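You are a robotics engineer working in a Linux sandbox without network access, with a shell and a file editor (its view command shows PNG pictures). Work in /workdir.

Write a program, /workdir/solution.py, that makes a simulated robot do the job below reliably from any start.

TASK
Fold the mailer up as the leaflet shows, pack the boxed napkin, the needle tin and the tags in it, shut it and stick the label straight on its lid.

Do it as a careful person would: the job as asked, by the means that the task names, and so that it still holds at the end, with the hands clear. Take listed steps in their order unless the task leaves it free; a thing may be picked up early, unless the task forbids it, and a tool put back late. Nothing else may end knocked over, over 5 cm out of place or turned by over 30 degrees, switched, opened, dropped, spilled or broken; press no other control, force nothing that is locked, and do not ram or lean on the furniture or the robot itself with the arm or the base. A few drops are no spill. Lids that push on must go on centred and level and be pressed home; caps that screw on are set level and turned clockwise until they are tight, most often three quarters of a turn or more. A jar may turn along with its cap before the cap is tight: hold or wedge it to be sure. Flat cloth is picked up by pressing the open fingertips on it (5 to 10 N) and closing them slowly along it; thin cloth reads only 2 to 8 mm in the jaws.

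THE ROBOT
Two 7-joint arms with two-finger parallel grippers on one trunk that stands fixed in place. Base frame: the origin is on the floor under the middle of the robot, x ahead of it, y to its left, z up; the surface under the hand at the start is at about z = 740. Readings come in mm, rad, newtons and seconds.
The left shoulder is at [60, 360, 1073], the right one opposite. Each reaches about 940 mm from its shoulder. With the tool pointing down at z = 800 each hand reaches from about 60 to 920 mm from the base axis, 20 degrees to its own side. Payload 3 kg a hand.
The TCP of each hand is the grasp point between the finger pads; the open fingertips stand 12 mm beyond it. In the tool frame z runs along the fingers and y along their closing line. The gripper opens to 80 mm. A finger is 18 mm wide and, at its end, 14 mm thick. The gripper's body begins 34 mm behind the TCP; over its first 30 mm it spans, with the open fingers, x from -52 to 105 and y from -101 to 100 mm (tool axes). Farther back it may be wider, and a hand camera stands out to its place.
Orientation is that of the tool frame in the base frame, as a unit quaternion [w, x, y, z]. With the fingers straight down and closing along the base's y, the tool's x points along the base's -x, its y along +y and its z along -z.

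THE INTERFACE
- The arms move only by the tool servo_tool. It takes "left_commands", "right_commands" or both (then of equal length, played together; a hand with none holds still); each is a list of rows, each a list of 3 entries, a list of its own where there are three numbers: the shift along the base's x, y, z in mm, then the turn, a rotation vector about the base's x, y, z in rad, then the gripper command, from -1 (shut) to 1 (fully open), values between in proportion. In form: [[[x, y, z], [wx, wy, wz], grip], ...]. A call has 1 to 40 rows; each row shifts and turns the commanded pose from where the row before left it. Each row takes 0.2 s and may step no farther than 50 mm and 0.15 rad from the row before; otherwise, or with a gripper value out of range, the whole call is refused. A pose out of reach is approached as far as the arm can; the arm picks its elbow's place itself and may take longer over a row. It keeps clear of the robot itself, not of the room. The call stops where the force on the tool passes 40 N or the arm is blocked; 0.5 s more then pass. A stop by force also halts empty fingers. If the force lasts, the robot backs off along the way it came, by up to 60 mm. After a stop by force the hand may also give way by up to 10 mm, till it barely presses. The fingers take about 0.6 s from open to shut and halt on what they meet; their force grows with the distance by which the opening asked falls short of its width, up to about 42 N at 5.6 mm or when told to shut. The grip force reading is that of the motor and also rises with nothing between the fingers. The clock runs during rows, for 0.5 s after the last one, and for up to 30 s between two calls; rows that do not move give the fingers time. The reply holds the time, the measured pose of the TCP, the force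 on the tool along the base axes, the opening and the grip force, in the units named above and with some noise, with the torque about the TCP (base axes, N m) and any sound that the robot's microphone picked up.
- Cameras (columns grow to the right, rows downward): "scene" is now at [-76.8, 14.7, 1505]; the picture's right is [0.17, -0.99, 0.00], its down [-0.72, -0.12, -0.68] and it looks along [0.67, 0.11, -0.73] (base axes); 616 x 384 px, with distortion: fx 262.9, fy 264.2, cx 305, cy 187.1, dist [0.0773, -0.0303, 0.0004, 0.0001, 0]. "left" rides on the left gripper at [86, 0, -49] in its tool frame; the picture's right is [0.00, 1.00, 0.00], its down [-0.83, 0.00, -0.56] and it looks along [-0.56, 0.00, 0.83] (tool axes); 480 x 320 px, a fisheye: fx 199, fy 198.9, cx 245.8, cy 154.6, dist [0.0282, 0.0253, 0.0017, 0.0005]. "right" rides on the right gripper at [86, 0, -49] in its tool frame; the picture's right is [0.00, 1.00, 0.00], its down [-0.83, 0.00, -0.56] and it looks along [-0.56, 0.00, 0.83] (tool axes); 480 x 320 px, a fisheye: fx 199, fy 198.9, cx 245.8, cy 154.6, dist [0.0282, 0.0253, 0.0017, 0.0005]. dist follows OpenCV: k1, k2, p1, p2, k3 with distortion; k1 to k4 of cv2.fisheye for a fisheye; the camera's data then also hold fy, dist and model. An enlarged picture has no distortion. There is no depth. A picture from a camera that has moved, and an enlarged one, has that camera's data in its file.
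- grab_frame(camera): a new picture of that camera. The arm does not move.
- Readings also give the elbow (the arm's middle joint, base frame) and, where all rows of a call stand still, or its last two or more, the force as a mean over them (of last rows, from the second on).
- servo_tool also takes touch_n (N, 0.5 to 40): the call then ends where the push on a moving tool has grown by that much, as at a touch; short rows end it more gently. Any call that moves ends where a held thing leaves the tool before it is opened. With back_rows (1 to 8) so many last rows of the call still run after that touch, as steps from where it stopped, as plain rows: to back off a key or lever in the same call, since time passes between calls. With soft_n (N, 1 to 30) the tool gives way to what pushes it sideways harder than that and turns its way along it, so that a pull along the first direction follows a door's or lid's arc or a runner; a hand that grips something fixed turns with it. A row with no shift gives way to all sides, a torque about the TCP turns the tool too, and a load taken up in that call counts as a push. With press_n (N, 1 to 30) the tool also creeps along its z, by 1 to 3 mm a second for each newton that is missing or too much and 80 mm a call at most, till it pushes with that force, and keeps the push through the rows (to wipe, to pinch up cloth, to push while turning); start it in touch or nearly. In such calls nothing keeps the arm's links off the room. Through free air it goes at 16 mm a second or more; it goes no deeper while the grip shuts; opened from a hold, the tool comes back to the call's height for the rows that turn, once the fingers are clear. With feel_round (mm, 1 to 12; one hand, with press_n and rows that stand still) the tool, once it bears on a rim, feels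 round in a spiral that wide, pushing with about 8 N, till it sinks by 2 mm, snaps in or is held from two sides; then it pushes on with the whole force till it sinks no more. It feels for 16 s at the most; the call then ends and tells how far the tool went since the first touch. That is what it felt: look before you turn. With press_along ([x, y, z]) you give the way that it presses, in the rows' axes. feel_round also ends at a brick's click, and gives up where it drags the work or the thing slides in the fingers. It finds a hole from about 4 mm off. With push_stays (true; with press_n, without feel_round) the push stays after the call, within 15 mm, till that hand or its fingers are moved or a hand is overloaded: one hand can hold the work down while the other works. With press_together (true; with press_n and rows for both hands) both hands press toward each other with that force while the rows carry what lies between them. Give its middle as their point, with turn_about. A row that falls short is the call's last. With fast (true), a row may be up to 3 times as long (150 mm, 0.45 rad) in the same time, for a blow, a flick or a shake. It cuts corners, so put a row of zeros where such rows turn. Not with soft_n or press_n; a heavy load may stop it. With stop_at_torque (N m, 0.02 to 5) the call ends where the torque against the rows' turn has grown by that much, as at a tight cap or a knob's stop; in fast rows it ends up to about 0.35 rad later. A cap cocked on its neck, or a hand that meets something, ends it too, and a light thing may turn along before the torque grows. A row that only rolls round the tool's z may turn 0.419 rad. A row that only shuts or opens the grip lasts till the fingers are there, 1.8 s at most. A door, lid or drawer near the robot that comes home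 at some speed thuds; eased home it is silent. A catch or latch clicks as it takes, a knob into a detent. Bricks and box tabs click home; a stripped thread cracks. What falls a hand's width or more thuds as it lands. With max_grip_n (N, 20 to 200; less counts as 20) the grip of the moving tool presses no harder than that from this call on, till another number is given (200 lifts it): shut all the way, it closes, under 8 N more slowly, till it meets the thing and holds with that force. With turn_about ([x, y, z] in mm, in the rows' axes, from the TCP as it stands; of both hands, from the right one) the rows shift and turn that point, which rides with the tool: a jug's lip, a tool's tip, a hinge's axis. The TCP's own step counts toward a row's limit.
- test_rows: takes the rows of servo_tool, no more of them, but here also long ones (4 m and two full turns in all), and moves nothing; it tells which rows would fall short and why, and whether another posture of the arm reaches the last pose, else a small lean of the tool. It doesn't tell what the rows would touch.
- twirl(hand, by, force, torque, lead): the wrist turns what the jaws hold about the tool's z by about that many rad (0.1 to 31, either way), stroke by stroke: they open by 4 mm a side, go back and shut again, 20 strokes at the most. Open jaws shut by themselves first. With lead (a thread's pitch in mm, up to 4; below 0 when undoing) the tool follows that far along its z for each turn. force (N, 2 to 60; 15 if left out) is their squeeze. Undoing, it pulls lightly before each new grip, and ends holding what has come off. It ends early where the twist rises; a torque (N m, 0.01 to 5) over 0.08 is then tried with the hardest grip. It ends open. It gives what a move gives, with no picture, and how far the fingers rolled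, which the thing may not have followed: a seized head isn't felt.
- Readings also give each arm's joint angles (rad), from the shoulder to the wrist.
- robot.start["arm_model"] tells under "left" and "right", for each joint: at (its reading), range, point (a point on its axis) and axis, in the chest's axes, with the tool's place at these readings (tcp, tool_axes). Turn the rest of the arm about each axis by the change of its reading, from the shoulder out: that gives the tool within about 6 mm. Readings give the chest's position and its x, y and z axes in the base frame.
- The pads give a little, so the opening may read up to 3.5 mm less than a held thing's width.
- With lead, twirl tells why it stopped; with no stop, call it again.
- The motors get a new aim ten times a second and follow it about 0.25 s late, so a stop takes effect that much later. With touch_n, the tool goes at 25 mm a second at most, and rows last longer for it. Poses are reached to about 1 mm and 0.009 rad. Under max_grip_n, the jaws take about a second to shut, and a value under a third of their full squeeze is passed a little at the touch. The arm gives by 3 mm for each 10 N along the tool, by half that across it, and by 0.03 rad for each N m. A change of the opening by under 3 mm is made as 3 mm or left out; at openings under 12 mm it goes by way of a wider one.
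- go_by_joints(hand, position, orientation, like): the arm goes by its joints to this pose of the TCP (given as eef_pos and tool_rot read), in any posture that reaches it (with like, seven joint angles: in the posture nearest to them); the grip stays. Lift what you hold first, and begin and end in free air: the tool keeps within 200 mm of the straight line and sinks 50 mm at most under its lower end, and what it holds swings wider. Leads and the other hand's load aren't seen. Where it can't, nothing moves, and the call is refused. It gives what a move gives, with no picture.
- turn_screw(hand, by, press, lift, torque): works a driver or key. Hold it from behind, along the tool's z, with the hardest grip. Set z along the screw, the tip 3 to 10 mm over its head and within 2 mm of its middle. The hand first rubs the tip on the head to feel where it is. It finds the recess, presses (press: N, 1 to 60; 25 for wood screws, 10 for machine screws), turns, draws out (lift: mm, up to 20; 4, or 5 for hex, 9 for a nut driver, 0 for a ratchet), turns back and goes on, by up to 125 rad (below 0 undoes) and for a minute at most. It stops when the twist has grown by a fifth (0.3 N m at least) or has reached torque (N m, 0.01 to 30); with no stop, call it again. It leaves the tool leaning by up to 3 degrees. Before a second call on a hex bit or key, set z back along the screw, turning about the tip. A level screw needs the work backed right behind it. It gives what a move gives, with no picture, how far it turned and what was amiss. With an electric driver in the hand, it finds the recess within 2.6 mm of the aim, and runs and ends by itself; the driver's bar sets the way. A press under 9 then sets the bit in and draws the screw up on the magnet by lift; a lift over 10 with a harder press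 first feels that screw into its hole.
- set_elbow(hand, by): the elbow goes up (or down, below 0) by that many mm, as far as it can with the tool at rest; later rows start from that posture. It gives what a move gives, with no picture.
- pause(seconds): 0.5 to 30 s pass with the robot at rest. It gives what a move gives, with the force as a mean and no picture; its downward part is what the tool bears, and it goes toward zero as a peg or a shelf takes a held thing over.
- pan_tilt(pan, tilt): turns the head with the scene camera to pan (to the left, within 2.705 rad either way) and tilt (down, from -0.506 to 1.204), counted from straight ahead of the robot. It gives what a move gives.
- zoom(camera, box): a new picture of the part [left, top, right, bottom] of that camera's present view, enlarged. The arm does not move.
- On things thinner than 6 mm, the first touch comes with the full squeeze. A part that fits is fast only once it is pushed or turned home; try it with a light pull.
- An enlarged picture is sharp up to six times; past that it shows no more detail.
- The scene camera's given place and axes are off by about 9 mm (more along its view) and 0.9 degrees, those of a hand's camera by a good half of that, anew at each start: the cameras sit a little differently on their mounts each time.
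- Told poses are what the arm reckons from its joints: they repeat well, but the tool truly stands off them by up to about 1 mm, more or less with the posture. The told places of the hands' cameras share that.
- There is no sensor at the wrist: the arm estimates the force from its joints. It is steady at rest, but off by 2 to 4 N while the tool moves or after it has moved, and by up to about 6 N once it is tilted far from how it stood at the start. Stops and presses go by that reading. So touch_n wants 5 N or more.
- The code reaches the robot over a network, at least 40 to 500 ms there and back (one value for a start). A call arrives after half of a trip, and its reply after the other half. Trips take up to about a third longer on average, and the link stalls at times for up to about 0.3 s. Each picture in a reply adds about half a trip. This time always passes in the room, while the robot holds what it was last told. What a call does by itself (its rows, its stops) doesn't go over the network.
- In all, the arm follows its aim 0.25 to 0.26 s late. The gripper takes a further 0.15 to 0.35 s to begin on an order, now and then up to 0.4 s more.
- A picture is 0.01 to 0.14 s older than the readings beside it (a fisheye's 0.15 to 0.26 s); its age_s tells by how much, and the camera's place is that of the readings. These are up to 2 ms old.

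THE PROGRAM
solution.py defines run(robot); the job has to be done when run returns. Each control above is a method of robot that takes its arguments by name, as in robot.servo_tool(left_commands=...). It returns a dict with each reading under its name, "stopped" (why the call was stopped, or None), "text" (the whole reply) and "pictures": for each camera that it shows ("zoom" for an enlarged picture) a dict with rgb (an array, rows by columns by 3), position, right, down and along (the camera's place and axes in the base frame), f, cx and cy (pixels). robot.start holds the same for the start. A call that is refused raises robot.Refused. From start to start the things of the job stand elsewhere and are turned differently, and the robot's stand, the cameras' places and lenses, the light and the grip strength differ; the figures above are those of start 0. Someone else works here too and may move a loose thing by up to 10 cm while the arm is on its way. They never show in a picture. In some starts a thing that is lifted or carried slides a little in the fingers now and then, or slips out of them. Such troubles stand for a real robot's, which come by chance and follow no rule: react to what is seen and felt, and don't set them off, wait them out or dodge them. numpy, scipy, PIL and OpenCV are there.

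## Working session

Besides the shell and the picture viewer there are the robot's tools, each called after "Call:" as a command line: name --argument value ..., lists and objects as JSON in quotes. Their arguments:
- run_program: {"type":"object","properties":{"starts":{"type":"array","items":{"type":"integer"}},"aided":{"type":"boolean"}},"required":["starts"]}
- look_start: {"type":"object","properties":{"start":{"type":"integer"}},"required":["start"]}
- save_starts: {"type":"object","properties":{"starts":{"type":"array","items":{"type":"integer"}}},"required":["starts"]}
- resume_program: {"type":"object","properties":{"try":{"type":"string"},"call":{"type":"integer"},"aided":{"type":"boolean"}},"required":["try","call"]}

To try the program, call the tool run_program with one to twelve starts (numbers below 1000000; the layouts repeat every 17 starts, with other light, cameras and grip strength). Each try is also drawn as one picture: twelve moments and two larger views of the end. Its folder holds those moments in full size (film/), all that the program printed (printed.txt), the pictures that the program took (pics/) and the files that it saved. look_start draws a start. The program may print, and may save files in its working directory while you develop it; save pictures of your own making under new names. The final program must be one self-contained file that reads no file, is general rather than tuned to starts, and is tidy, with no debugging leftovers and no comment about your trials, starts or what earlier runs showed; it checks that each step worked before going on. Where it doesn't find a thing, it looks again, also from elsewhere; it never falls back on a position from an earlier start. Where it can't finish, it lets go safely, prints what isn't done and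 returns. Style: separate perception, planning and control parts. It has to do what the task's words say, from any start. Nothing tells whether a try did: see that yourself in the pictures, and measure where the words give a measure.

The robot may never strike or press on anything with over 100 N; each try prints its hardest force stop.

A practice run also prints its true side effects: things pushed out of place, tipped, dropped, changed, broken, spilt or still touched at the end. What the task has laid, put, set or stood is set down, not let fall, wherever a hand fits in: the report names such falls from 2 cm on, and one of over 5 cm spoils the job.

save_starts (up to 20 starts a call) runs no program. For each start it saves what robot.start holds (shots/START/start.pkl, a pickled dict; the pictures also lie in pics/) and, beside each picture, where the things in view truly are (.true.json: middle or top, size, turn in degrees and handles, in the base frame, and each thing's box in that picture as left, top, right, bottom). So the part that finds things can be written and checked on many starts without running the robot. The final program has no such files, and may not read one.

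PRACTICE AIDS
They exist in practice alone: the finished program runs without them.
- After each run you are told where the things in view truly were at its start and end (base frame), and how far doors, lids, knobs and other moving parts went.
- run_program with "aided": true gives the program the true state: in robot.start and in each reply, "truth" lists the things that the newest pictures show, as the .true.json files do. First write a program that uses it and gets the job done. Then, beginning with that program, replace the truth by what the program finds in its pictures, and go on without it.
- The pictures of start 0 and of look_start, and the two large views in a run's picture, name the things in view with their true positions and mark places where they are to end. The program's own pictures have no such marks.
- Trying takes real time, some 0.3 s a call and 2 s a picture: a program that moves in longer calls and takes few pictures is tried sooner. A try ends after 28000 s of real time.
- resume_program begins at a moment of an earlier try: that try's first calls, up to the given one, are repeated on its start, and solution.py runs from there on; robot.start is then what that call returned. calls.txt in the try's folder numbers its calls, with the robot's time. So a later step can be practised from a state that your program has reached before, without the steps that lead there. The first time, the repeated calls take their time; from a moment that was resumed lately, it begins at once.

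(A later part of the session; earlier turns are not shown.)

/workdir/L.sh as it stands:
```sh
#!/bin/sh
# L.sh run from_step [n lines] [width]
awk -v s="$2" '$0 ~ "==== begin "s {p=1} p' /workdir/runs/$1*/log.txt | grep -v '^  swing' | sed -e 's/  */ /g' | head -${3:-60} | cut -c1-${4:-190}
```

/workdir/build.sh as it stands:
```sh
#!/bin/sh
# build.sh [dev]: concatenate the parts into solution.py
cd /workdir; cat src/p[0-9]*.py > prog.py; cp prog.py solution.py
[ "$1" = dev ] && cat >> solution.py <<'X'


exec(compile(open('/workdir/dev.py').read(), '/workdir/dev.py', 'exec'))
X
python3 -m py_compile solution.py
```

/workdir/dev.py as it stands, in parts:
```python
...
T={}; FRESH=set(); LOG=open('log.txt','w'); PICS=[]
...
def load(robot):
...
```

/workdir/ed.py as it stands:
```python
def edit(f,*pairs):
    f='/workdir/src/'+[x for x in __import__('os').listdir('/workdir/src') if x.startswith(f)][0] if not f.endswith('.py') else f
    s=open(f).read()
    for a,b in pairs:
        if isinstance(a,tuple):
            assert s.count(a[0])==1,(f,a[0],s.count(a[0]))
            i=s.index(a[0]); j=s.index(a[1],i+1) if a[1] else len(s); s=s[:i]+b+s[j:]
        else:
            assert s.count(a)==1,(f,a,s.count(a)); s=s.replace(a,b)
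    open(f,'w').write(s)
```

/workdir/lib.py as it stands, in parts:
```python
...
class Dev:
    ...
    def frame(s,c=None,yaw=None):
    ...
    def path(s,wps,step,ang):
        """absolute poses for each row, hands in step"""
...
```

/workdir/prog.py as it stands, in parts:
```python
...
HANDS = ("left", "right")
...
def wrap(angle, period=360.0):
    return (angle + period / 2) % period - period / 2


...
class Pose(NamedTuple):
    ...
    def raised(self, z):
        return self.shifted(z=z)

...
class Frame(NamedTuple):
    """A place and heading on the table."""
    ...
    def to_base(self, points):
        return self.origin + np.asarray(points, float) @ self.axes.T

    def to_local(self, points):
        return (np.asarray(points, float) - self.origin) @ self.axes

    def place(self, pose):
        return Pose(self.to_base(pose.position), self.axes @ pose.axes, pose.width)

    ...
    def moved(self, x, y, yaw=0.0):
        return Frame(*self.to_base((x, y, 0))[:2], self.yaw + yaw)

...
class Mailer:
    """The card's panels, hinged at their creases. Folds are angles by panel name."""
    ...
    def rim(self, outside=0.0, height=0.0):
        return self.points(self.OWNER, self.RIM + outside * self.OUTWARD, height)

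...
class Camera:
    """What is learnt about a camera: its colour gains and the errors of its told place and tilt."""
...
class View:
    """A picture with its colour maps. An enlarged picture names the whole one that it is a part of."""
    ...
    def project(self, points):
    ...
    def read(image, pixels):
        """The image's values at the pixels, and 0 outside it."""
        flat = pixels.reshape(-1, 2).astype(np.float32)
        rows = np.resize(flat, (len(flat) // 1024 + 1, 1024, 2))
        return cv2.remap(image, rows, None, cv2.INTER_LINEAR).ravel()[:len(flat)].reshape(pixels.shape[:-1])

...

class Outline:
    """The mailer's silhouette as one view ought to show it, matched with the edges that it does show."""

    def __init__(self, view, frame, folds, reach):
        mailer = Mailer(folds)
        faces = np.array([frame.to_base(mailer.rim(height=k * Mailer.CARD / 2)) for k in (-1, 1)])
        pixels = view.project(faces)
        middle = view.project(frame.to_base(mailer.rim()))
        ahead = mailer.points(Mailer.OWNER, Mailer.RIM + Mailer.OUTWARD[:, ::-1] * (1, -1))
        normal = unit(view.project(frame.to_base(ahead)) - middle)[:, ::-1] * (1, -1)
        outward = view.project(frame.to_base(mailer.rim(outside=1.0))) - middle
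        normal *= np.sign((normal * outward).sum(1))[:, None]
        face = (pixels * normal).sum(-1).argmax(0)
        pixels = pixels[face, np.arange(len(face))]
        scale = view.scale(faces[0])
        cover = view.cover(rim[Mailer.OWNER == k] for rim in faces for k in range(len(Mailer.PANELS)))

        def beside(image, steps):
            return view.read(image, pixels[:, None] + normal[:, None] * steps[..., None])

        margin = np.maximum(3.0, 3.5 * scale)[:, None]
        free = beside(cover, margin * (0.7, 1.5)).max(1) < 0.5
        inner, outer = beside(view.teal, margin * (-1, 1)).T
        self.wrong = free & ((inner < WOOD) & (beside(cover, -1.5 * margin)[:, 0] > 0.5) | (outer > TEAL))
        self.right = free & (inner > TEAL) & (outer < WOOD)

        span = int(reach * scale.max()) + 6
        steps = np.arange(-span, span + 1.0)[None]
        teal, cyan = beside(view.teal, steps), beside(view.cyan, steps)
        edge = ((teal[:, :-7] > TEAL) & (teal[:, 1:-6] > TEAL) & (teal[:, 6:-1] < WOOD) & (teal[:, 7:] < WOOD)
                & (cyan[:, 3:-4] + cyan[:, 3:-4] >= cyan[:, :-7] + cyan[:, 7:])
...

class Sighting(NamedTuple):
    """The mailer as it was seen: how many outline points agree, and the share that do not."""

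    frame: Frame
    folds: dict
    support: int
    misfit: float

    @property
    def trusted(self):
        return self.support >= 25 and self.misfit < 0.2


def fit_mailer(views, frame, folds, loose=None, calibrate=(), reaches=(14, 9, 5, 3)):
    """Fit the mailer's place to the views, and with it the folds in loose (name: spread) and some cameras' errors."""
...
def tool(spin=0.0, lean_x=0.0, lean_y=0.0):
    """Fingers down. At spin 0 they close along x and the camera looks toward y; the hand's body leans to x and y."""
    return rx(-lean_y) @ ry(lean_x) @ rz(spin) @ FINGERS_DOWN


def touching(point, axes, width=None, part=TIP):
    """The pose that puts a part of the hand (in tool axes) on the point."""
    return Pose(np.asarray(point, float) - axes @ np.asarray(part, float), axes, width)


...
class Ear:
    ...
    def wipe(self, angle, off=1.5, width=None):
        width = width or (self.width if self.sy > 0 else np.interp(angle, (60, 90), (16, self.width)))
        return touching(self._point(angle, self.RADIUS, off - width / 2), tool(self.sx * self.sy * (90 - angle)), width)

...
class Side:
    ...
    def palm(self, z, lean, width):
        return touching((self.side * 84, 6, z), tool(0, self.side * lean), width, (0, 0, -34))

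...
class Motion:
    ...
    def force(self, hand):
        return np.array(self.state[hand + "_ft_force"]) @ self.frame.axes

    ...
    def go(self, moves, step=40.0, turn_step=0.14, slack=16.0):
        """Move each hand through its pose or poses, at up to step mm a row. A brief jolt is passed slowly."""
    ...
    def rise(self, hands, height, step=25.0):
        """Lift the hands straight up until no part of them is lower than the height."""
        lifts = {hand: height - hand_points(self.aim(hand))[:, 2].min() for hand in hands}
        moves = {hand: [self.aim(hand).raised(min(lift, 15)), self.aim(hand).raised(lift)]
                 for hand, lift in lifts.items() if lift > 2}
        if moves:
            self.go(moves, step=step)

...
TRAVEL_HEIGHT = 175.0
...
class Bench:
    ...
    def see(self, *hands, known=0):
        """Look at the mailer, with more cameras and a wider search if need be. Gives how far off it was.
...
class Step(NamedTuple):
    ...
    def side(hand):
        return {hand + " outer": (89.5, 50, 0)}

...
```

```bash
cd /workdir; ls *.py *.sh; cat dev.py | head -120; ls runs/098_start0 | head; ls runs/098_start0/pics | wc -l
```

```text
C.sh
L.sh
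S.sh
build.sh
c.py
c2.py
dev.py
ed.py
fitk.py
gap.py
geo.py
items.py
layouts.py
lib.py
model.py
old_solution.py
ops.py
place1.py
prog.py
sheet.py
show.sh
solution.py
x1.py
z.sh
import pickle, os, sys, traceback, json, time
np.set_printoptions(precision=1, suppress=True, linewidth=200)
CFG=json.load(open('/workdir/cfg.json'))
NAMES={'front':'mailer front wall','back':'mailer back wall','lid':'mailer lid','tuck':'mailer tuck flap'}
for s_ in HANDS:
    for a_,b_ in (('outer','outer wall'),('top','wall top'),('inner','inner wall'),('front ear','front ear'),('back ear','back ear'),('wing','lid wing')): NAMES[f'{s_} {a_}']=f'mailer {s_} {b_}'
SHORT=lambda n:''.join(w[0] for w in n.split()) if ' ' in n else n[0].upper()
T={}; FRESH=set(); LOG=open('log.txt','w'); PICS=[]
def log(*a): print(*a,file=LOG,flush=True)
def both(*a): print(*a,flush=True); log(*a)
def I(v): return '('+','.join('%d'%round(x) for x in v)+')'
def caller():
    for f in traceback.extract_stack()[::-1][2:]:
        if f.filename.endswith('solution.py') and f.name not in('go','grip','_play','call','_creep','rise','views','pause','<listcomp>','swing'): return f'{f.name}:{f.lineno}'
    return 'exp'
def angles(all_=False): return ' '.join(f"{SHORT(k)}{T[n]['now']:.{int(k in('front','back') and 86<T[n]['now']<93)}f}" for k,n in NAMES.items() if n in T and (all_ or not B or len(B[0].fixed)<12 or k in('lid','tuck','left wing','right wing')) and (all_ or n in FRESH) and abs(T[n]['now'])>1.5)
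_call=Motion.call
def call(self,control,**kw):
    r=_call(self,control,**kw)
    if 'pictures' in r and r['pictures']: PICS.append((control,kw,r['pictures'],r.get('truth'),r.get('time')))
    if r.get('truth') is not None: FRESH.clear()
    for t in r.get('truth') or []: T[t['name']]=t; FRESH.add(t['name'])
    if control=='go_by_joints': log('  swing',caller(),kw['hand'][0],'t%.0f'%r['time'],I(kw['position']),np.array(r[kw['hand']+'_joint angles']))
    if control not in('grab_frame','zoom'):
        extra=[l[:150] for l in r['text'].split('\n') if not l.startswith(('time','left_','right_','chest','head pan','left joints allow','right joints allow','stops so far'))]
        if extra: log('   !',caller(),extra)
        if r['stopped']: log('   STOP',caller(),r['stopped'][:70])
    return r
Motion.call=call
_go=Motion.go
def go(self,moves,*a,**k):
    try: return _go(self,moves,*a,**k)
    finally: log(f"  {caller():22s} t{self.state['time']:.0f}",*[f"{h[0]} at{I(self.where(h))} lag{I((self.measured(h).position-self.aims[h].position)@self.frame.axes)} F{I(self.force(h))} w{self.width(h):.0f}" for h in moves],'|',angles()+(things(B[0]) if B else ''))
B=[]
Motion.go=go
_fit=fit_mailer
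def fit_mailer(views,frame,folds,loose=None,**k):
    s=_fit(views,frame,folds,loose,**k); e=''
    if 'mailer' in T: m=T['mailer']; e='err%s yaw%.1f'%(s.frame.to_local(m['centre'])[:2],wrap(m['yaw']-s.frame.yaw))+('' if 'mailer' in FRESH else '(old)')
    log('  SEE',caller(),len(views),I(s.frame),'sup',s.support,'mis %.2f'%s.misfit,e,' '.join(f"{SHORT(n)}{s.folds[n]:.0f}/{T[NAMES[n]]['now']:.0f}" for n in loose or {} if NAMES[n] in FRESH))
    return s
_fb=find_block
def find_block(views,name,block,*a,**k):
    t0=time.time(); b,sc=_fb(views,name,block,*a,**k); e=''
    if name in T: m=T[name]; e='err%s yaw%.1f z%.0f'%(b.frame.to_local(m['centre'])[:2],wrap(m['yaw']-b.frame.yaw,180),m['centre'][2]-740)+('' if name in FRESH else '(old)')
    log('  FIND',caller(),name,I(b.frame),'score %.2f'%sc,e,'%.1fs'%(time.time()-t0)); return b,sc
def things(b):
    out=''
    for n in (*ITEMS,'label'):
        if n in T and b.mailer:
            m=T[n]; p=b.mailer.to_local(m['centre'])
            if np.hypot(*p[:2])<160: out+=f" {n[-6:]}{I(p)}y{wrap(m['yaw']-T['mailer']['yaw'],180):.1f}"+(f"t{m['tilt']:.0f}" if m.get('tilt',0)>2 else '')
    return out
def key(st): return '/workdir/state/n_%.1f_%.0f_%.0f.pkl'%(st['time'],*[np.sum(st[h+'_eef_pos'])/3 for h in HANDS])
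SAVED=('mailer','folds','seen_folds','things')
def save(b,name):
    b.motion.pause(0.5); room=b.planner.room.__dict__
    plain=lambda v:('B',tuple(v.frame),*v[1:]) if isinstance(v,Block) else ('F',*v) if isinstance(v,Frame) else {k:plain(x) for k,x in v.items()} if isinstance(v,dict) else v
    pickle.dump((name,{k:plain(v) for k,v in b.__dict__.items() if k not in('motion','eyes','planner','source')},room,{k:(c.gains,c.errors) for k,c in b.eyes.cameras.items()},b.eyes.scene.picture,{h:tuple(p) for h,p in b.motion.aims.items()},T),open(key(b.motion.state),'wb'))
def nearest(st):
    import glob
    me=np.array([st['time'],*[np.sum(st[h+'_eef_pos'])/3 for h in HANDS]])
    def d(f): return np.abs((np.array([float(v) for v in os.path.basename(f)[2:-4].split('_')[:3]])-me)*(0.15,1,1)).sum()
    f=min(glob.glob('/workdir/state/n_*.pkl'),key=d); log('state',f,d(f)); return f
def load(robot):
    name,d,room,cams,scene,aims,t=pickle.load(open(nearest(robot.start),'rb')); T.update(t)
    rich=lambda v:Block(Frame(*v[1]),*v[2:]) if isinstance(v,tuple) and v[:1]==('B',) else Frame(*v[1:]) if isinstance(v,tuple) and v[:1]==('F',) else {k:rich(x) for k,x in v.items()} if isinstance(v,dict) else v
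    robot.start['pictures']={k:scene for k in cams}; robot.start.setdefault('arm_model',pickle.load(open('/workdir/shots/0/start.pkl','rb'))['arm_model'])
    b=Bench(robot); b.__dict__.update({k:rich(v) for k,v in d.items()}); R=Room.__new__(Room); R.__dict__.update(room); b.planner=Planner(b.motion.arms,R,b.things)
    if name=='right_side' and not b.fixed:
        L=['front','back']+[f'{h} {p}' for h in HANDS for p in ('outer','top','inner','front ear','back ear')]; b.folds.update(dict.fromkeys(L,89.5)); b.fixed.update(L)
    for k,c in b.eyes.cameras.items(): c.gains,c.errors=cams[k]
    b.eyes.scene=View(b.eyes.cameras['scene'],scene); b.motion.aims={h:Pose(*p) for h,p in aims.items()}; b.motion.frame=b.mailer
    return b,name
_T=Trouble.__init__
def tinit(self,*a):
    _T(self,*a); log('  TROUBLE',a,[f'{f.name}:{f.lineno}' for f in traceback.extract_stack()[:-1] if f.filename.endswith('solution.py')][-6:],angles(True))
Trouble.__init__=tinit
_lk=Bench.likeliest
def lk(self,views,panel,angs):
    r=_lk(self,views,panel,angs); sc=[int(agreement(views,self.mailer,{**self.folds,panel:a})) for a in angs]
    log('  LIKE',caller(),panel,r,'true %.0f'%T.get(NAMES[panel],{}).get('now',-999),dict(zip(angs,[v-max(sc) for v in sc]))); return r
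Bench.likeliest=lk
def run(robot):
    b,done=load(robot) if robot.start['time']>0 else (Bench(robot),None)
    if CFG.get('exp') and robot.start['time']>0:
        B.append(b); b.motion.aims={h:b.motion.measured(h).opened(b.motion.width(h)) for h in HANDS}; b.motion.call('zoom',camera='scene',box=[150,100,450,300])
        m=T['mailer']; b.mailer=b.motion.frame=Frame(*m['centre'][:2],m['yaw'])
        try: exec(open('/workdir/'+CFG['exp']).read(),{**globals(),'b':b,'motion':b.motion,'bench':b})
        except Trouble as e: both('trouble',e)
        b.eyes.enlarged(b.mailer.to_base((0,40,30)),200); both('end',angles(True),things(b)); return
    B.append(b); S=steps(b); names=[s.action.__name__ for s in S]; t0=time.time(); line=[]
    try:
        for step in S[names.index(done)+1 if done else 0:]:
            n=step.action.__name__; log('==== begin',n)
            if not perform(b,step,CFG.get('attempts',4)): both('FAILED',n); break
            save(b,n); log('==',n,'t%.1f'%b.motion.state['time'],'r%.0f'%(time.time()-t0),I(b.mailer),angles(),things(b))
            if n==CFG.get('stop'): break
        if n!=CFG.get('stop'): leave(b)
    finally:
        if b.mailer: b.eyes.enlarged(b.mailer.to_base((0,40,30)),200); both('end r%.0f'%(time.time()-t0),angles(True),things(b))
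        pickle.dump((PICS,{k:(c.gains,c.errors) for k,c in b.eyes.cameras.items()}),open('pics.pkl','wb'))
calls.txt
film
film.png
log.txt
pics
pics.pkl
printed.txt
solution.py
300
```

```bash
cd /workdir; cat > /tmp/t11.py <<'E'
import sys; sys.path.insert(0,'/workdir')
from prog import *
import pickle
P,C=pickle.load(open('/workdir/runs/098_start0/pics.pkl','rb'))
folds={'front':89.5,'back':89.5,'lid':-88,'tuck':67,**{f'{h} {n}':89.5 for h in HANDS for n in('outer','top','inner','front ear','back ear','wing')}}
out=[];whole=None
for control,kw,pics,truth,t in P:
    if t is None: continue
    for k,p in pics.items():
        if k=='scene': whole=p
        if control in('grab_frame','zoom') and 1255<t<1264:
            name='scene' if k=='zoom' else k
            cam=Camera.__new__(Camera); cam.gains,cam.errors=C[name]
            v=View(cam,p,View(cam,whole) if k=='zoom' else None)
            m=[x for x in truth if x['name']=='mailer'][0]; f=Frame(*m['centre'][:2],m['yaw'])
            o=Outline(v,f,folds,3); im=cv2.resize(p['rgb'],None,fx=640/p['rgb'].shape[1],fy=640/p['rgb'].shape[1]); s=640/p['rgb'].shape[1]
            px=v.project(f.to_base(Mailer(folds).rim()))
            for q,r,w in zip(px,o.right,o.wrong):
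                if r or w: cv2.circle(im,tuple(int(x*s) for x in q),2,(0,255,0) if r else (255,0,0),-1)
            print(t,k,o.right.sum(),o.wrong.sum()); out.append(cv2.resize(im,(640,426)))
cv2.imwrite('/workdir/view/s.png',np.vstack([np.hstack(out[:2]),np.hstack(out[2:4])])[...,::-1])
E
python3 /tmp/t11.py
```

```text
Traceback (most recent call last):
  File "/tmp/t11.py", line 21, in <module>
    cv2.imwrite('/workdir/view/s.png',np.vstack([np.hstack(out[:2]),np.hstack(out[2:4])])[...,::-1])
                                                 ~~~~~~~~~^^^^^^^^^
ValueError: need at least one array to concatenate
```

View /workdir/view/s.png

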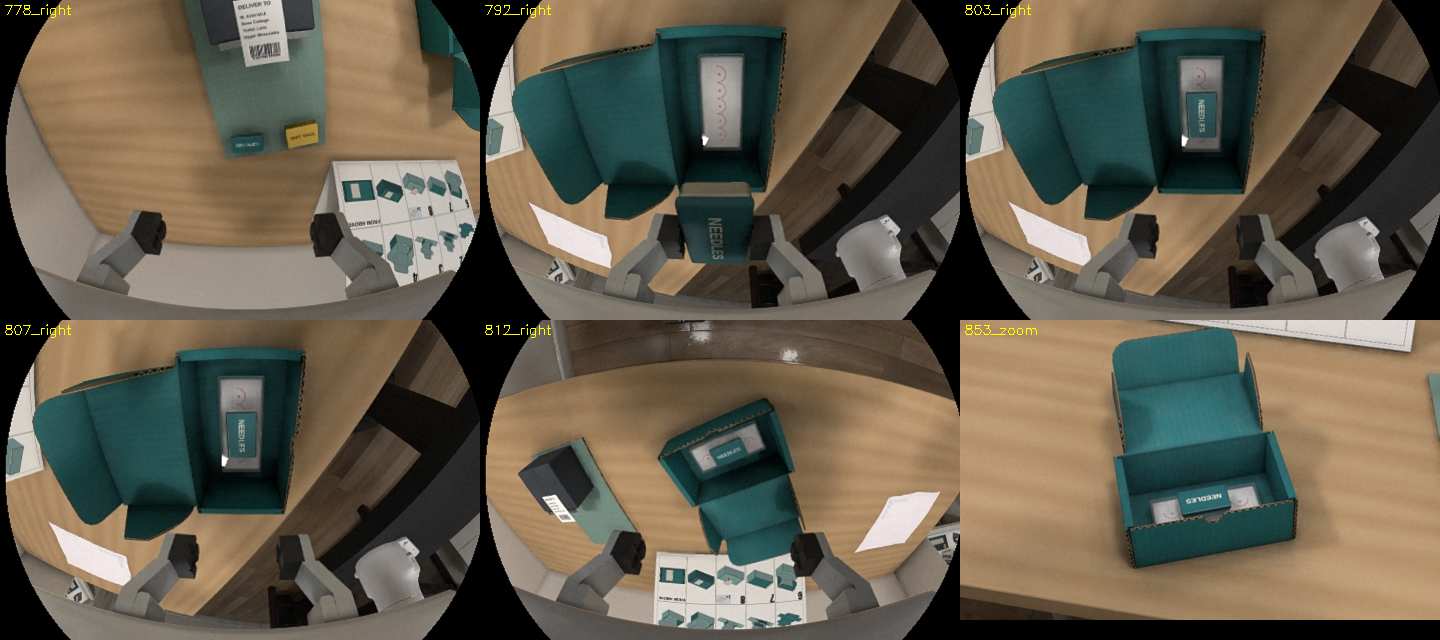

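```bash
cd /workdir; python3 - <<'E'
import pickle
P,C=pickle.load(open('/workdir/runs/098_start0/pics.pkl','rb'))
print(len(P)); print([(i,c[0][:4],list(c[2]),c[4]) for i,c in enumerate(P)][100:150])
E
grep -n -E "zoom|grab_frame" runs/098_start0/calls.txt | awk '{print NR-1, $0}' | awk '/ 12[456][0-9]\./' | cut -c1-120
```

```text
147
[(100, 'zoom', ['zoom'], None), (101, 'grab', ['right'], None), (102, 'zoom', ['zoom'], None), (103, 'grab', ['right'], None), (104, 'grab', ['right'], None), (105, 'zoom', ['zoom'], None), (106, 'grab', ['right'], None), (107, 'grab', ['right'], None), (108, 'grab', ['right'], None), (109, 'grab', ['right'], None), (110, 'grab', ['right'], None), (111, 'grab', ['right'], None), (112, 'grab', ['right'], None), (113, 'grab', ['right'], None), (114, 'grab', ['right'], None), (115, 'grab', ['right'], None), (116, 'grab', ['right'], None), (117, 'grab', ['right'], None), (118, 'grab', ['right'], None), (119, 'grab', ['right'], None), (120, 'grab', ['right'], None), (121, 'zoom', ['zoom'], None), (122, 'grab', ['right'], None), (123, 'zoom', ['zoom'], None), (124, 'grab', ['right'], None), (125, 'grab', ['right'], None), (126, 'grab', ['right'], None), (127, 'grab', ['right'], None), (128, 'grab', ['right'], None), (129, 'grab', ['right'], None), (130, 'grab', ['right'], None), (131, 'grab', ['right'], None), (132, 'zoom', ['zoom'], None), (133, 'grab', ['right'], None), (134, 'zoom', ['zoom'], None), (135, 'grab', ['right'], None), (136, 'grab', ['left'], None), (137, 'grab', ['right'], None), (138, 'grab', ['left'], None), (139, 'grab', ['right'], None), (140, 'grab', ['left'], None), (141, 'grab', ['left'], None), (142, 'grab', ['left'], None), (143, 'grab', ['right'], None), (144, 'grab', ['right'], None), (145, 'grab', ['right'], None),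 (146, 'zoom', ['zoom'], None)]
98 669:669 1248.0 s grab_frame
99 673:673 1256.9 s grab_frame
100 674:674 1257.4 s zoom
101 677:677 1260.4 s grab_frame
102 678:678 1260.9 s zoom
```

```bash
cd /workdir; sed -i 's/^for control,kw,pics,truth,t in P:/for t,(control,kw,pics,truth,_) in enumerate(P):/; s/and 1255<t<1264/and 99<=t<=102/' /tmp/t11.py; python3 /tmp/t11.py
```

```text
99 right 85 11
100 zoom 105 0
101 right 64 48
102 zoom 105 0
```

View /workdir/view/s.png

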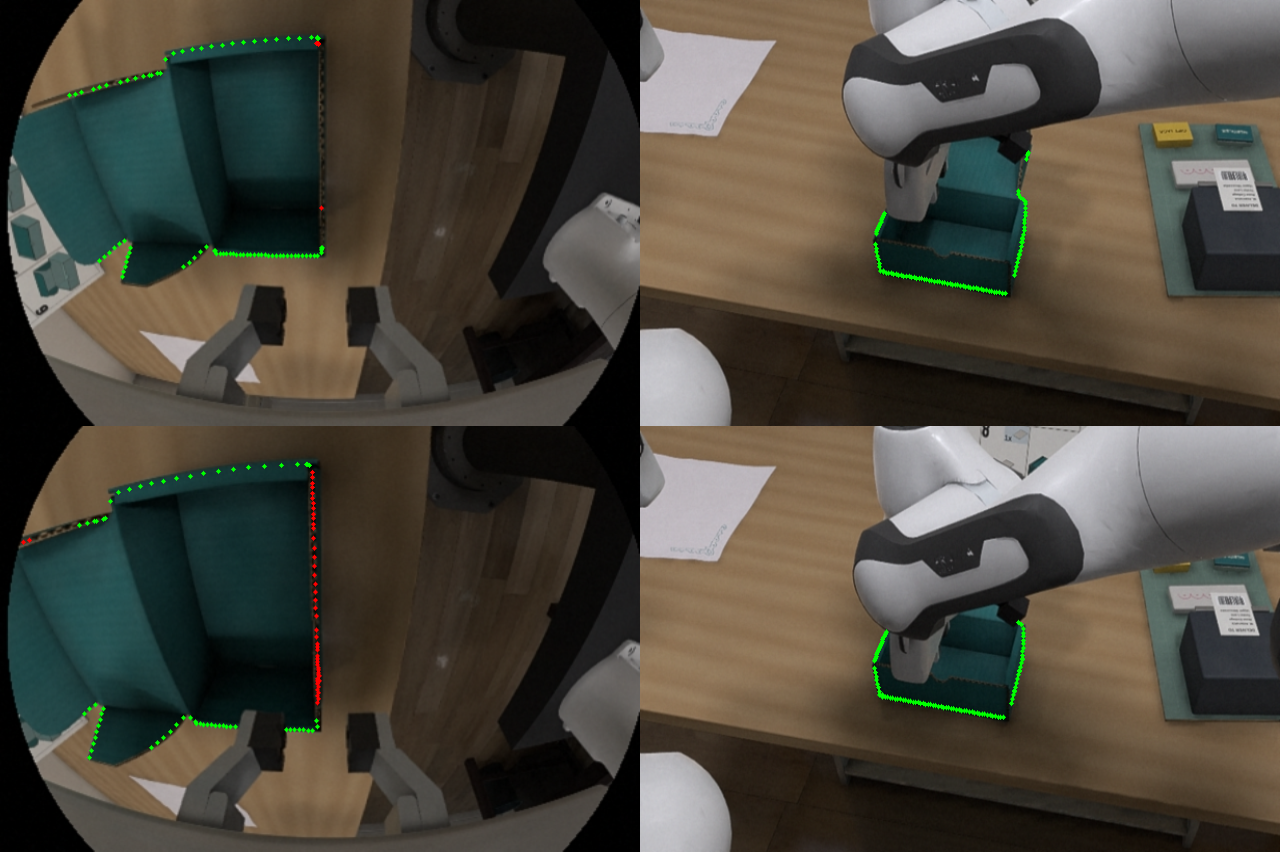

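```bash
cd /workdir; python3 - <<'E'
from ed import edit
edit('p7',('''            self.motion.rise(HANDS, 20, step=8)
            self.see(*HANDS)''','''            self.motion.rise(HANDS, TRAVEL_HEIGHT)
            self.see(*HANDS)'''),
('''        for height in (70, 67, 64, 61, 58, 56):
            if motion.force(hand)[2] < 27:
                motion.go({hand: side.palm(height, -3, 8)}, step=1, slack=20)''','''        for height in (70, 67, 64, 61, 58, 56, 54, 52):
            if np.linalg.norm(motion.force(hand)) < 31:
                motion.go({hand: side.palm(height, -3, 8)}, step=1, slack=22)'''),
('''        for ear in ears:
            motion.go({hand: ear.ready().raised(110)})''','''        for ear in ears:
            if self.folds[ear.wall] > 86:
                motion.go({hand: ear.leaning_out()}, step=10)
            motion.go({hand: ear.ready().raised(110)})'''))
edit('p4',('''    def ready(self):
        return self.wipe(0, 50, 76)
''','''    def leaning_out(self):
        """Tip an upright wall outward first, or its ear would scrape along the floor."""
        return [touching((self.sx * 35, self.sy * y, z), tool(), self.width)
                for y, z in ((25, 110), (25, 45), (40, 45), *[(60, 45)] * 12, (30, 45), (30, 110))]

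    def ready(self):
        return self.wipe(0, 50, 76)
'''))
E
./build.sh dev; cat > /tmp/t12.py <<'E'
import sys; sys.path.insert(0,'/workdir')
import prog,pickle,inspect
from prog import *
src=open('/workdir/src/p2_perception.py').read(); src=src[src.index('class Outline'):src.index('class Sighting')]
V={'now':src,
 'excl.8':src.replace("        pixels = pixels[face,","        thick = np.ptp((pixels * normal).sum(-1), axis=0)\n        pixels = pixels[face,").replace("        inner, outer =","        free &= thick < 0.8 * Mailer.CARD * scale\n        inner, outer ="),
 'excl.95':src.replace("        pixels = pixels[face,","        thick = np.ptp((pixels * normal).sum(-1), axis=0)\n        pixels = pixels[face,").replace("        inner, outer =","        free &= thick < 0.95 * Mailer.CARD * scale\n        inner, outer =")}
NAMES={'front':'mailer front wall','back':'mailer back wall','lid':'mailer lid','tuck':'mailer tuck flap'}
for s_ in HANDS:
    for a_,b_ in (('outer','outer wall'),('top','wall top'),('inner','inner wall'),('front ear','front ear'),('back ear','back ear'),('wing','lid wing')): NAMES[f'{s_} {a_}']=f'mailer {s_} {b_}'
res={k:[] for k in V}
for run in sys.argv[1:]:
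    P,C=pickle.load(open(f'/workdir/runs/{run}/pics.pkl','rb')); T={}
    for i,(control,kw,pics,truth,_) in enumerate(P):
        for t in truth or []: T[t['name']]=t
        k=list(pics)[0]
        if control!='grab_frame' or k=='scene' or not any(t['name']=='mailer' for t in truth or []): continue
        cam=Camera.__new__(Camera); cam.gains,cam.errors=C[k]; v=View(cam,pics[k])
        m=T['mailer']; f=Frame(*m['centre'][:2],m['yaw']); folds={n:T[x]['now'] for n,x in NAMES.items() if x in T}
        if np.linalg.norm(v.place[:2]-f[:2])>260: continue
        formed=folds.get('right outer',0)>85
        loose={n:7. for n,a in folds.items() if abs(a)>5 and (not formed or n in('lid','tuck','left wing','right wing'))}
        for name,s in V.items():
            exec(s,prog.__dict__); g=prog.fit_mailer([v],f.moved(2,-2,0.7),folds,loose)
            res[name].append((formed,*g.frame.to_local(m['centre'])[:2],wrap(m['yaw']-g.frame.yaw),g.support,g.misfit))
for formed in (0,1):
    for name,r in res.items():
        r=np.array(r); r=r[r[:,0]==formed]; ok=(r[:,4]>=25)&(r[:,5]<0.2); e=np.hypot(r[ok,1],r[ok,2])
        print(formed,name,len(r),'trusted',ok.sum(),'err p50/90/max',np.percentile(e,(50,90,100)).round(1),'yaw',np.percentile(abs(r[ok,3]),(50,90,100)).round(1),'sup',np.median(r[:,4]),'mis90 %.2f'%np.percentile(r[:,5],90))
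E
time python3 /tmp/t12.py 098_start0 098_start2 098_start14 098_start3
```

```text
0 now 248 trusted 242 err p50/90/max [2.  3.9 7.4] yaw [0.3 0.9 1.4] sup 154.0 mis90 0.10
0 excl.8 248 trusted 232 err p50/90/max [1.8 3.7 6.7] yaw [0.3 0.8 1.4] sup 87.5 mis90 0.08
0 excl.95 248 trusted 238 err p50/90/max [1.9 3.4 6.7] yaw [0.3 0.8 1.4] sup 115.5 mis90 0.08
1 now 100 trusted 84 err p50/90/max [1.9 3.6 7.4] yaw [0.3 1.6 2.5] sup 130.0 mis90 0.22
1 excl.8 100 trusted 82 err p50/90/max [ 2.5  3.7 10.1] yaw [0.3 1.2 3.2] sup 77.5 mis90 0.26
1 excl.95 100 trusted 82 err p50/90/max [2.4 3.9 4.5] yaw [0.3 1.2 2.5] sup 90.0 mis90 0.28
real	1m30.690s
user	1m30.590s
sys	0m0.232s
```

```bash
cd /workdir; ./L.sh 098_start2 napkin 70 175 | grep -v -E "FIND _spot:160[56]" | sed -E 's/ (lw|rw|L|T)-?[0-9]+//g' | cut -c1-175; ./L.sh 098_start2 needle_tin 60 175 | grep -v -E "FIND _spot:160[56]" | sed -E 's/ (lw|rw|L|T)-?[0-9]+//g'| cut -c1-175; cat runs/098_start2/printed.txt | tail -20 | cut -c1-250
```

```text
==== begin napkin
 hover:1517 t946 r at(642,-108,250) lag(0,0,0) F(-2,-3,0) w80 |
 FIND _spot:1607 boxed napkin (701,-108,179) score 0.90 err[-0.6 0.8] yaw-0.5 z14 0.0s
 FIND _spot:1607 tags (657,-26,181) score 0.94 err[-1.3 1.1] yaw0.3 z14 0.0s
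 FIND _spot:1607 needle tin (751,-31,172) score 0.96 err[-3.1 -0.7] yaw-0.2 z14 0.0s
 hover:1517 t954 r at(84,0,179) lag(0,0,0) F(1,0,1) w0 |
 FIND still_there:1633 boxed napkin (700,-109,179) score 0.95 err[-2.1 -0.5] yaw-0.0 z14 0.0s
 _descend:2033 t957 r at(83,0,40) lag(-1,0,0) F(2,4,1) w0 |
 FIND still_there:1633 boxed napkin (702,-109,179) score 0.73 err[0.3 0.3] yaw-0.2 z14 0.0s
 _descend:2035 t960 r at(84,0,12) lag(0,0,0) F(1,2,1) w0 |
 _shift:2052 t964 r at(-10,0,12) lag(1,0,0) F(1,2,0) w0 |
 _shift:2053 t964 r at(-5,0,12) lag(0,0,0) F(0,2,1) w0 |
 hover:1505 t966 r at(704,-109,179) lag(-1,0,0) F(0,-3,1) w0 |
 hover:1517 t971 r at(706,-117,250) lag(0,0,0) F(0,-3,2) w80 |
 FIND _spot:1607 boxed napkin (780,-111,179) score 0.91 err[-3.2 -0.1] yaw0.3 z14 0.0s
 FIND _spot:1607 tags (656,-26,181) score 0.98 err[-1.8 1.4] yaw-0.2 z14 0.0s
 FIND _spot:1607 needle tin (751,-31,172) score 0.98 err[-2.6 -0.3] yaw-0.2 z14 0.0s
 hover:1517 t981 r at(-48,0,177) lag(0,0,0) F(0,1,0) w70 |
 FIND still_there:1633 boxed napkin (778,-112,178) score 0.82 err[-4.7 -1.2] yaw0.6 z14 0.0s
 _descend:2033 t984 r at(-48,0,42) lag(0,0,1) F(2,1,1) w70 |
 FIND still_there:1633 boxed napkin (787,-113,178) score 0.82 err[ 3.7 -1.7] yaw0.6 z14 0.0s
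 _descend:2035 t986 r at(-48,0,13) lag(0,0,0) F(3,0,1) w70 |
 _shift:2046 t988 r at(-48,0,13) lag(0,0,0) F(3,0,1) w49 |
 _shift:2047 t990 r at(-48,40,17) lag(0,0,0) F(2,3,0) w49 |
 _shift:2049 t990 r at(-48,40,14) lag(0,0,0) F(2,3,0) w49 |
 _shift:2050 t992 r at(-48,40,14) lag(-1,0,0) F(2,3,0) w63 |
 hover:1505 t994 r at(825,-154,177) lag(-1,-1,-1) F(-2,-1,1) w63 |
 hover:1517 t1001 r at(717,-151,250) lag(0,0,0) F(-2,-4,2) w80 |
 FIND _spot:1607 boxed napkin (777,-151,178) score 0.75 err[-4.8 0.4] yaw0.1 z14 0.0s
 FIND _spot:1607 tags (657,-25,181) score 0.91 err[-1.4 2.5] yaw-0.2 z14 0.0s
 FIND _spot:1607 needle tin (751,-31,172) score 0.99 err[-2.6 -0.5] yaw-0.5 z14 0.0s
 hover:1517 t1008 r at(-20,0,175) lag(0,0,0) F(2,3,1) w70 |
 FIND still_there:1633 boxed napkin (779,-153,178) score 0.85 err[-3.4 -0.9] yaw0.5 z14 0.0s
 _descend:2033 t1011 r at(-20,0,40) lag(0,0,0) F(3,2,0) w70 |
 FIND still_there:1633 boxed napkin (786,-153,178) score 0.79 err[ 3.6 -1.3] yaw0.5 z14 0.0s
 _descend:2035 t1014 r at(-21,-1,12) lag(-1,-1,0) F(2,0,0) w70 |
 _take:2071 t1016 r at(-20,0,12) lag(0,0,0) F(2,1,-1) w49 |
 hover:1505 t1018 r at(367,280,175) lag(0,0,0) F(3,0,0) w49 |
 hover:1517 t1022 r at(20,0,175) lag(0,0,0) F(2,-1,0) w49 | napkin(3,0,177)y0.0
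 SEE see:1581 1 (519,212,-90) sup 110 mis 0.08 err[-0.4 -0.4] yaw-0.2/90/86/-87
 approach:1525 t1025 r at(20,0,105) lag(0,0,0) F(1,-1,1) w49 | napkin(4,0,107)y0.0
 SEE see:1581 1 (518,211,-90) sup 104 mis 0.06 err[-0.9 0.6] yaw-0.2/90/-87
 ! approach:1527 ['heard: thud', 'stopped in row 3 (right hand): the held thing left the tool; the commanded pose is now the measured one']
 STOP approach:1527 stopped in row 3 (right hand): the held thing left the tool; the comma
 approach:1527 t1031 r at(20,0,81) lag(0,0,0) F(2,-1,0) w0 | napkin(3,0,11)y0.0
 FIND _centred:2084 boxed napkin (506,190,-93) score 0.31 err[-19.1 11.9] yaw3.2 z11 0.0s
 _set_in:2093 t1034 r at(-2,13,34) lag(0,0,0) F(3,-2,1) w0 | napkin(3,0,11)y0.0
 _set_in:2094 t1035 r at(-2,13,24) lag(0,0,0) F(3,-2,1) w0 | napkin(3,0,11)y0.0
 TROUBLE ('the boxed napkin has left the fingers',) ['perform:2298', 'napkin:2128', '_stow:2119', '_set_in:2096'] F90.6 B89.2 lo90 lt83 li96 lfe90 lbe89 ro90 rt7
 withdraw:1702 t1036 l at(-349,-98,280) lag(0,0,0) F(0,3,1) w40 r at(-2,13,24) lag(0,0,0) F(3,-2,1) w0 | napkin(3,0,11)y0.0
 withdraw:1707 t1040 r at(-2,13,175) lag(0,0,0) F(3,-2,0) w0 | napkin(3,0,11)y0.0
 hover:1517 t1041 r at(0,0,175) lag(0,0,0) F(2,-3,1) w0 | napkin(3,0,11)y0.0
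==== begin needle_tin
 hover:1517 t1047 r at(672,-41,250) lag(0,0,0) F(-2,-2,1) w80 | napkin(3,0,11)y0.0
 FIND _spot:1607 needle tin (751,-31,172) score 0.97 err[-3. -0.1] yaw-0.2 z14 0.0s
 FIND _spot:1607 tags (656,-26,181) score 0.99 err[-2.4 0.8] yaw-0.2 z14 0.0s
 hover:1517 t1054 r at(0,0,175) lag(0,0,0) F(0,4,0) w53 | napkin(3,0,11)y0.0
 FIND still_there:1633 needle tin (753,-32,172) score 0.91 err[-0.4 -1.4] yaw-0.2 z14 0.0s
 _descend:2033 t1058 r at(0,0,41) lag(0,0,1) F(2,3,0) w53 | napkin(3,0,11)y0.0
 FIND still_there:1633 needle tin (753,-32,172) score 1.00 err[-0.4 -1.4] yaw-0.2 z14 0.0s
 _descend:2035 t1060 r at(0,-1,12) lag(0,-1,0) F(3,2,0) w53 | napkin(3,0,11)y0.0
 _take:2071 t1062 r at(0,-1,12) lag(0,-1,0) F(3,2,0) w32 | napkin(3,0,11)y0.0
 ! hover:1505 ['stopped in row 4 (right hand): the held thing left the tool; the commanded pose is now the measured one']
 STOP hover:1505 stopped in row 4 (right hand): the held thing left the tool; the comma
 hover:1505 t1070 r at(245,233,174) lag(1,0,-1) F(1,-1,0) w0 | napkin(3,0,11)y0.0
 hover:1517 t1074 r at(0,0,175) lag(0,0,0) F(1,-2,1) w0 | napkin(3,0,11)y0.0
 SEE see:1581 1 (521,212,-88) sup 127 mis 0.09 err[ 0.3 -1.7] yaw-2.1/90/86/-87
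 approach:1525 t1076 r at(0,0,106) lag(0,0,1) F(2,-1,0) w0 | napkin(4,-2,11)y0.0
 SEE see:1581 1 (521,212,-87) sup 82 mis 0.15 err[-0.3 -2. ] yaw-2.8/-87
 approach:1527 t1079 r at(0,0,80) lag(0,0,0) F(3,-1,1) w0 | napkin(4,-2,11)y0.0
 _set_in:2093 t1080 r at(0,0,36) lag(0,0,0) F(1,-3,1) w0 | napkin(4,-2,11)y0.0
 _set_in:2094 t1082 r at(0,0,26) lag(0,0,0) F(3,-3,2) w0 | napkin(4,-2,11)y0.0
 TROUBLE ('the needle tin has left the fingers',) ['perform:2298', 'needle_tin:2131', '_stow:2119', '_set_in:2096'] F90.6 B89.2 lo90 lt83 li96 lfe90 lbe89 ro90 r
 withdraw:1702 t1083 l at(-352,-87,280) lag(0,0,0) F(0,4,2) w40 r at(0,0,26) lag(0,0,0) F(3,-3,2) w0 | napkin(4,-2,11)y0.0
 withdraw:1707 t1086 r at(0,0,175) lag(0,0,0) F(2,-2,0) w0 | napkin(4,-2,11)y0.0
 hover:1517 t1087 r at(0,0,175) lag(0,0,0) F(2,-2,0) w0 | napkin(4,-2,11)y0.0
 FIND _in_box:2108 needle tin (548,205,-69) score 0.12 err[293.5 109. ] yaw61.3 z14 0.0s
 hover:1517 t1092 r at(456,205,250) lag(0,0,0) F(-1,0,-1) w80 | napkin(4,-2,11)y0.0
 FIND _spot:1607 needle tin (671,87,78) score 0.03 err[ -97.6 -106.1] yaw-85.5 z14 0.0s
 hover:1517 t1096 r at(452,208,250) lag(0,0,0) F(-1,-4,0) w80 | napkin(4,-2,11)y0.0
 FIND _spot:1607 needle tin (410,359,33) score 0.15 err[ 76.2 -514.3] yaw-41.0 z14 0.0s
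 hover:1517 t1102 r at(491,161,250) lag(0,0,0) F(-1,-3,0) w80 | napkin(4,-2,11)y0.0
 FIND _spot:1607 needle tin (749,-32,-8) score 0.95 err[5. 1.4] yaw-0.0 z14 0.0s
 FIND _spot:1607 tags (657,-27,181) score 0.84 err[-0.8 -0.5] yaw-0.1 z14 0.0s
 hover:1517 t1106 r at(672,-41,250) lag(0,0,0) F(-1,-2,2) w80 | napkin(4,-2,11)y0.0
 FIND _spot:1607 needle tin (751,-31,-8) score 0.99 err[2.8 0.2] yaw-0.0 z14 0.0s
 FIND _spot:1607 tags (656,-26,181) score 0.99 err[-1.9 0.9] yaw-0.2 z14 0.0s
 hover:1517 t1110 r at(0,0,175) lag(0,0,0) F(-2,-4,1) w53 | napkin(4,-2,11)y0.0
 FIND still_there:1633 needle tin (751,-30,-8) score 1.00 err[ 3. -0.4] yaw-0.0 z14 0.0s
 _descend:2033 t1113 r at(0,0,40) lag(0,0,0) F(0,-3,1) w53 | napkin(4,-2,11)y0.0
 FIND still_there:1633 needle tin (750,-29,-8) score 0.99 err[ 4.3 -0.9] yaw-0.0 z14 0.0s
 _descend:2035 t1116 r at(0,0,12) lag(0,0,0) F(-2,-3,0) w53 | napkin(4,-2,11)y0.0
 _take:2071 t1118 r at(0,0,12) lag(0,0,0) F(-2,-3,0) w32 | napkin(4,-2,11)y0.0
 hover:1505 t1120 r at(252,220,175) lag(0,0,0) F(2,-3,1) w32 | napkin(4,-2,11)y0.0
 hover:1517 t1123 r at(0,0,175) lag(0,0,0) F(1,-1,1) w32 | napkin(4,-2,11)y0.0 le tin(-4,-1,177)y3.0
 SEE see:1581 1 (520,212,-88) sup 102 mis 0.16 err[ 0. -1.3] yaw-2.1/90/86/-87
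Trying to pack the boxed napkin: the boxed napkin has left the fingers.
Trying to pack the needle tin: the needle tin has left the fingers.
end r1796 F89.2 B91.1 L92 T88 lo90 lt82 li97 lfe90 lbe90 lw89 ro90 rt78 ri101 rfe90 rbe90 rw90  napkin(6,2,11)y0.0 le tin(-1,2,27)y2.0 tags(2,0,43)y1.0 label(20,4,66)y-1.0t3
```

```bash
cd /workdir; cat runs/0{7,8,9}*/log.txt 2>/dev/null | grep "STOP" | sed -E 's/:[0-9]+ stopped in row [0-9]+//' | cut -c1-100 | sort | uniq -c | sort -rn | head -20; grep -h -B1 -A2 "STOP _take_label\|STOP lay_label\|STOP _line_up" runs/0{7,8,9}*/log.txt | cut -c1-150 | head -20
```

```text
      6    STOP _side (left hand): the force on the tool passed its limit 
      6    STOP _lift (left hand): the force on the tool passed its limit a
      5    STOP _roll_in (right hand): the held thing left the tool; the comma
      5    STOP _roll_in (left hand): the held thing left the tool; the comman
      4    STOP _side (left hand): the held thing left the tool; the comman
      4    STOP _press_tab (left hand): the held thing left the tool; the comman
      4    STOP _press_tab (left hand): the held thing left the tool; the comma
      4    STOP _descend (right hand): the arm was blocked (forearm on somethi
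      3    STOP _press_tab (right hand): the held thing left the tool; the comma
      3    STOP _descend (right hand): the force on the tool passed its limit 
      2    STOP _side (right hand): the held thing left the tool; the comma
      2    STOP _roll_in (right hand): the force on the tool passed its limit
      2    STOP _lift (right hand): the force on the tool passed its limit 
      1    STOP touch_table (right hand): the force on the tool passed its limit 
      1    STOP hover (right hand): the held thing left the tool; the comma
      1    STOP approach (right hand): the held thing left the tool; the comma
      1    STOP _take_label (right hand): the held thing left the tool; the comma
      1    STOP _side (left hand): the held thing left the tool; the comma
      1    STOP _lift (left hand): the force on the tool passed its limit 
   ! _take_label:2166 ['stopped in row 5 (right hand): the held thing left the tool; the commanded pose is now the measured one']
   STOP _take_label:2166 stopped in row 5 (right hand): the held thing left the tool; the comma
  _take_label:2166       t1461 r at(-7,-23,103) lag(0,0,0) F(-1,-1,2) w0 | rw94 napkin(3,1,11)y1.0 le tin(1,0,27)y0.0 tags(-1,-1,43)y0.0
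  _take_label:2168       t1464 r at(-7,-16,148) lag(0,1,0) F(0,-1,2) w0 | rw94 napkin(3,1,11)y1.0 le tin(1,0,27)y0.0 tags(-1,-1,43)y0.0grep: runs/07*/log.txt: No such file or directory
```

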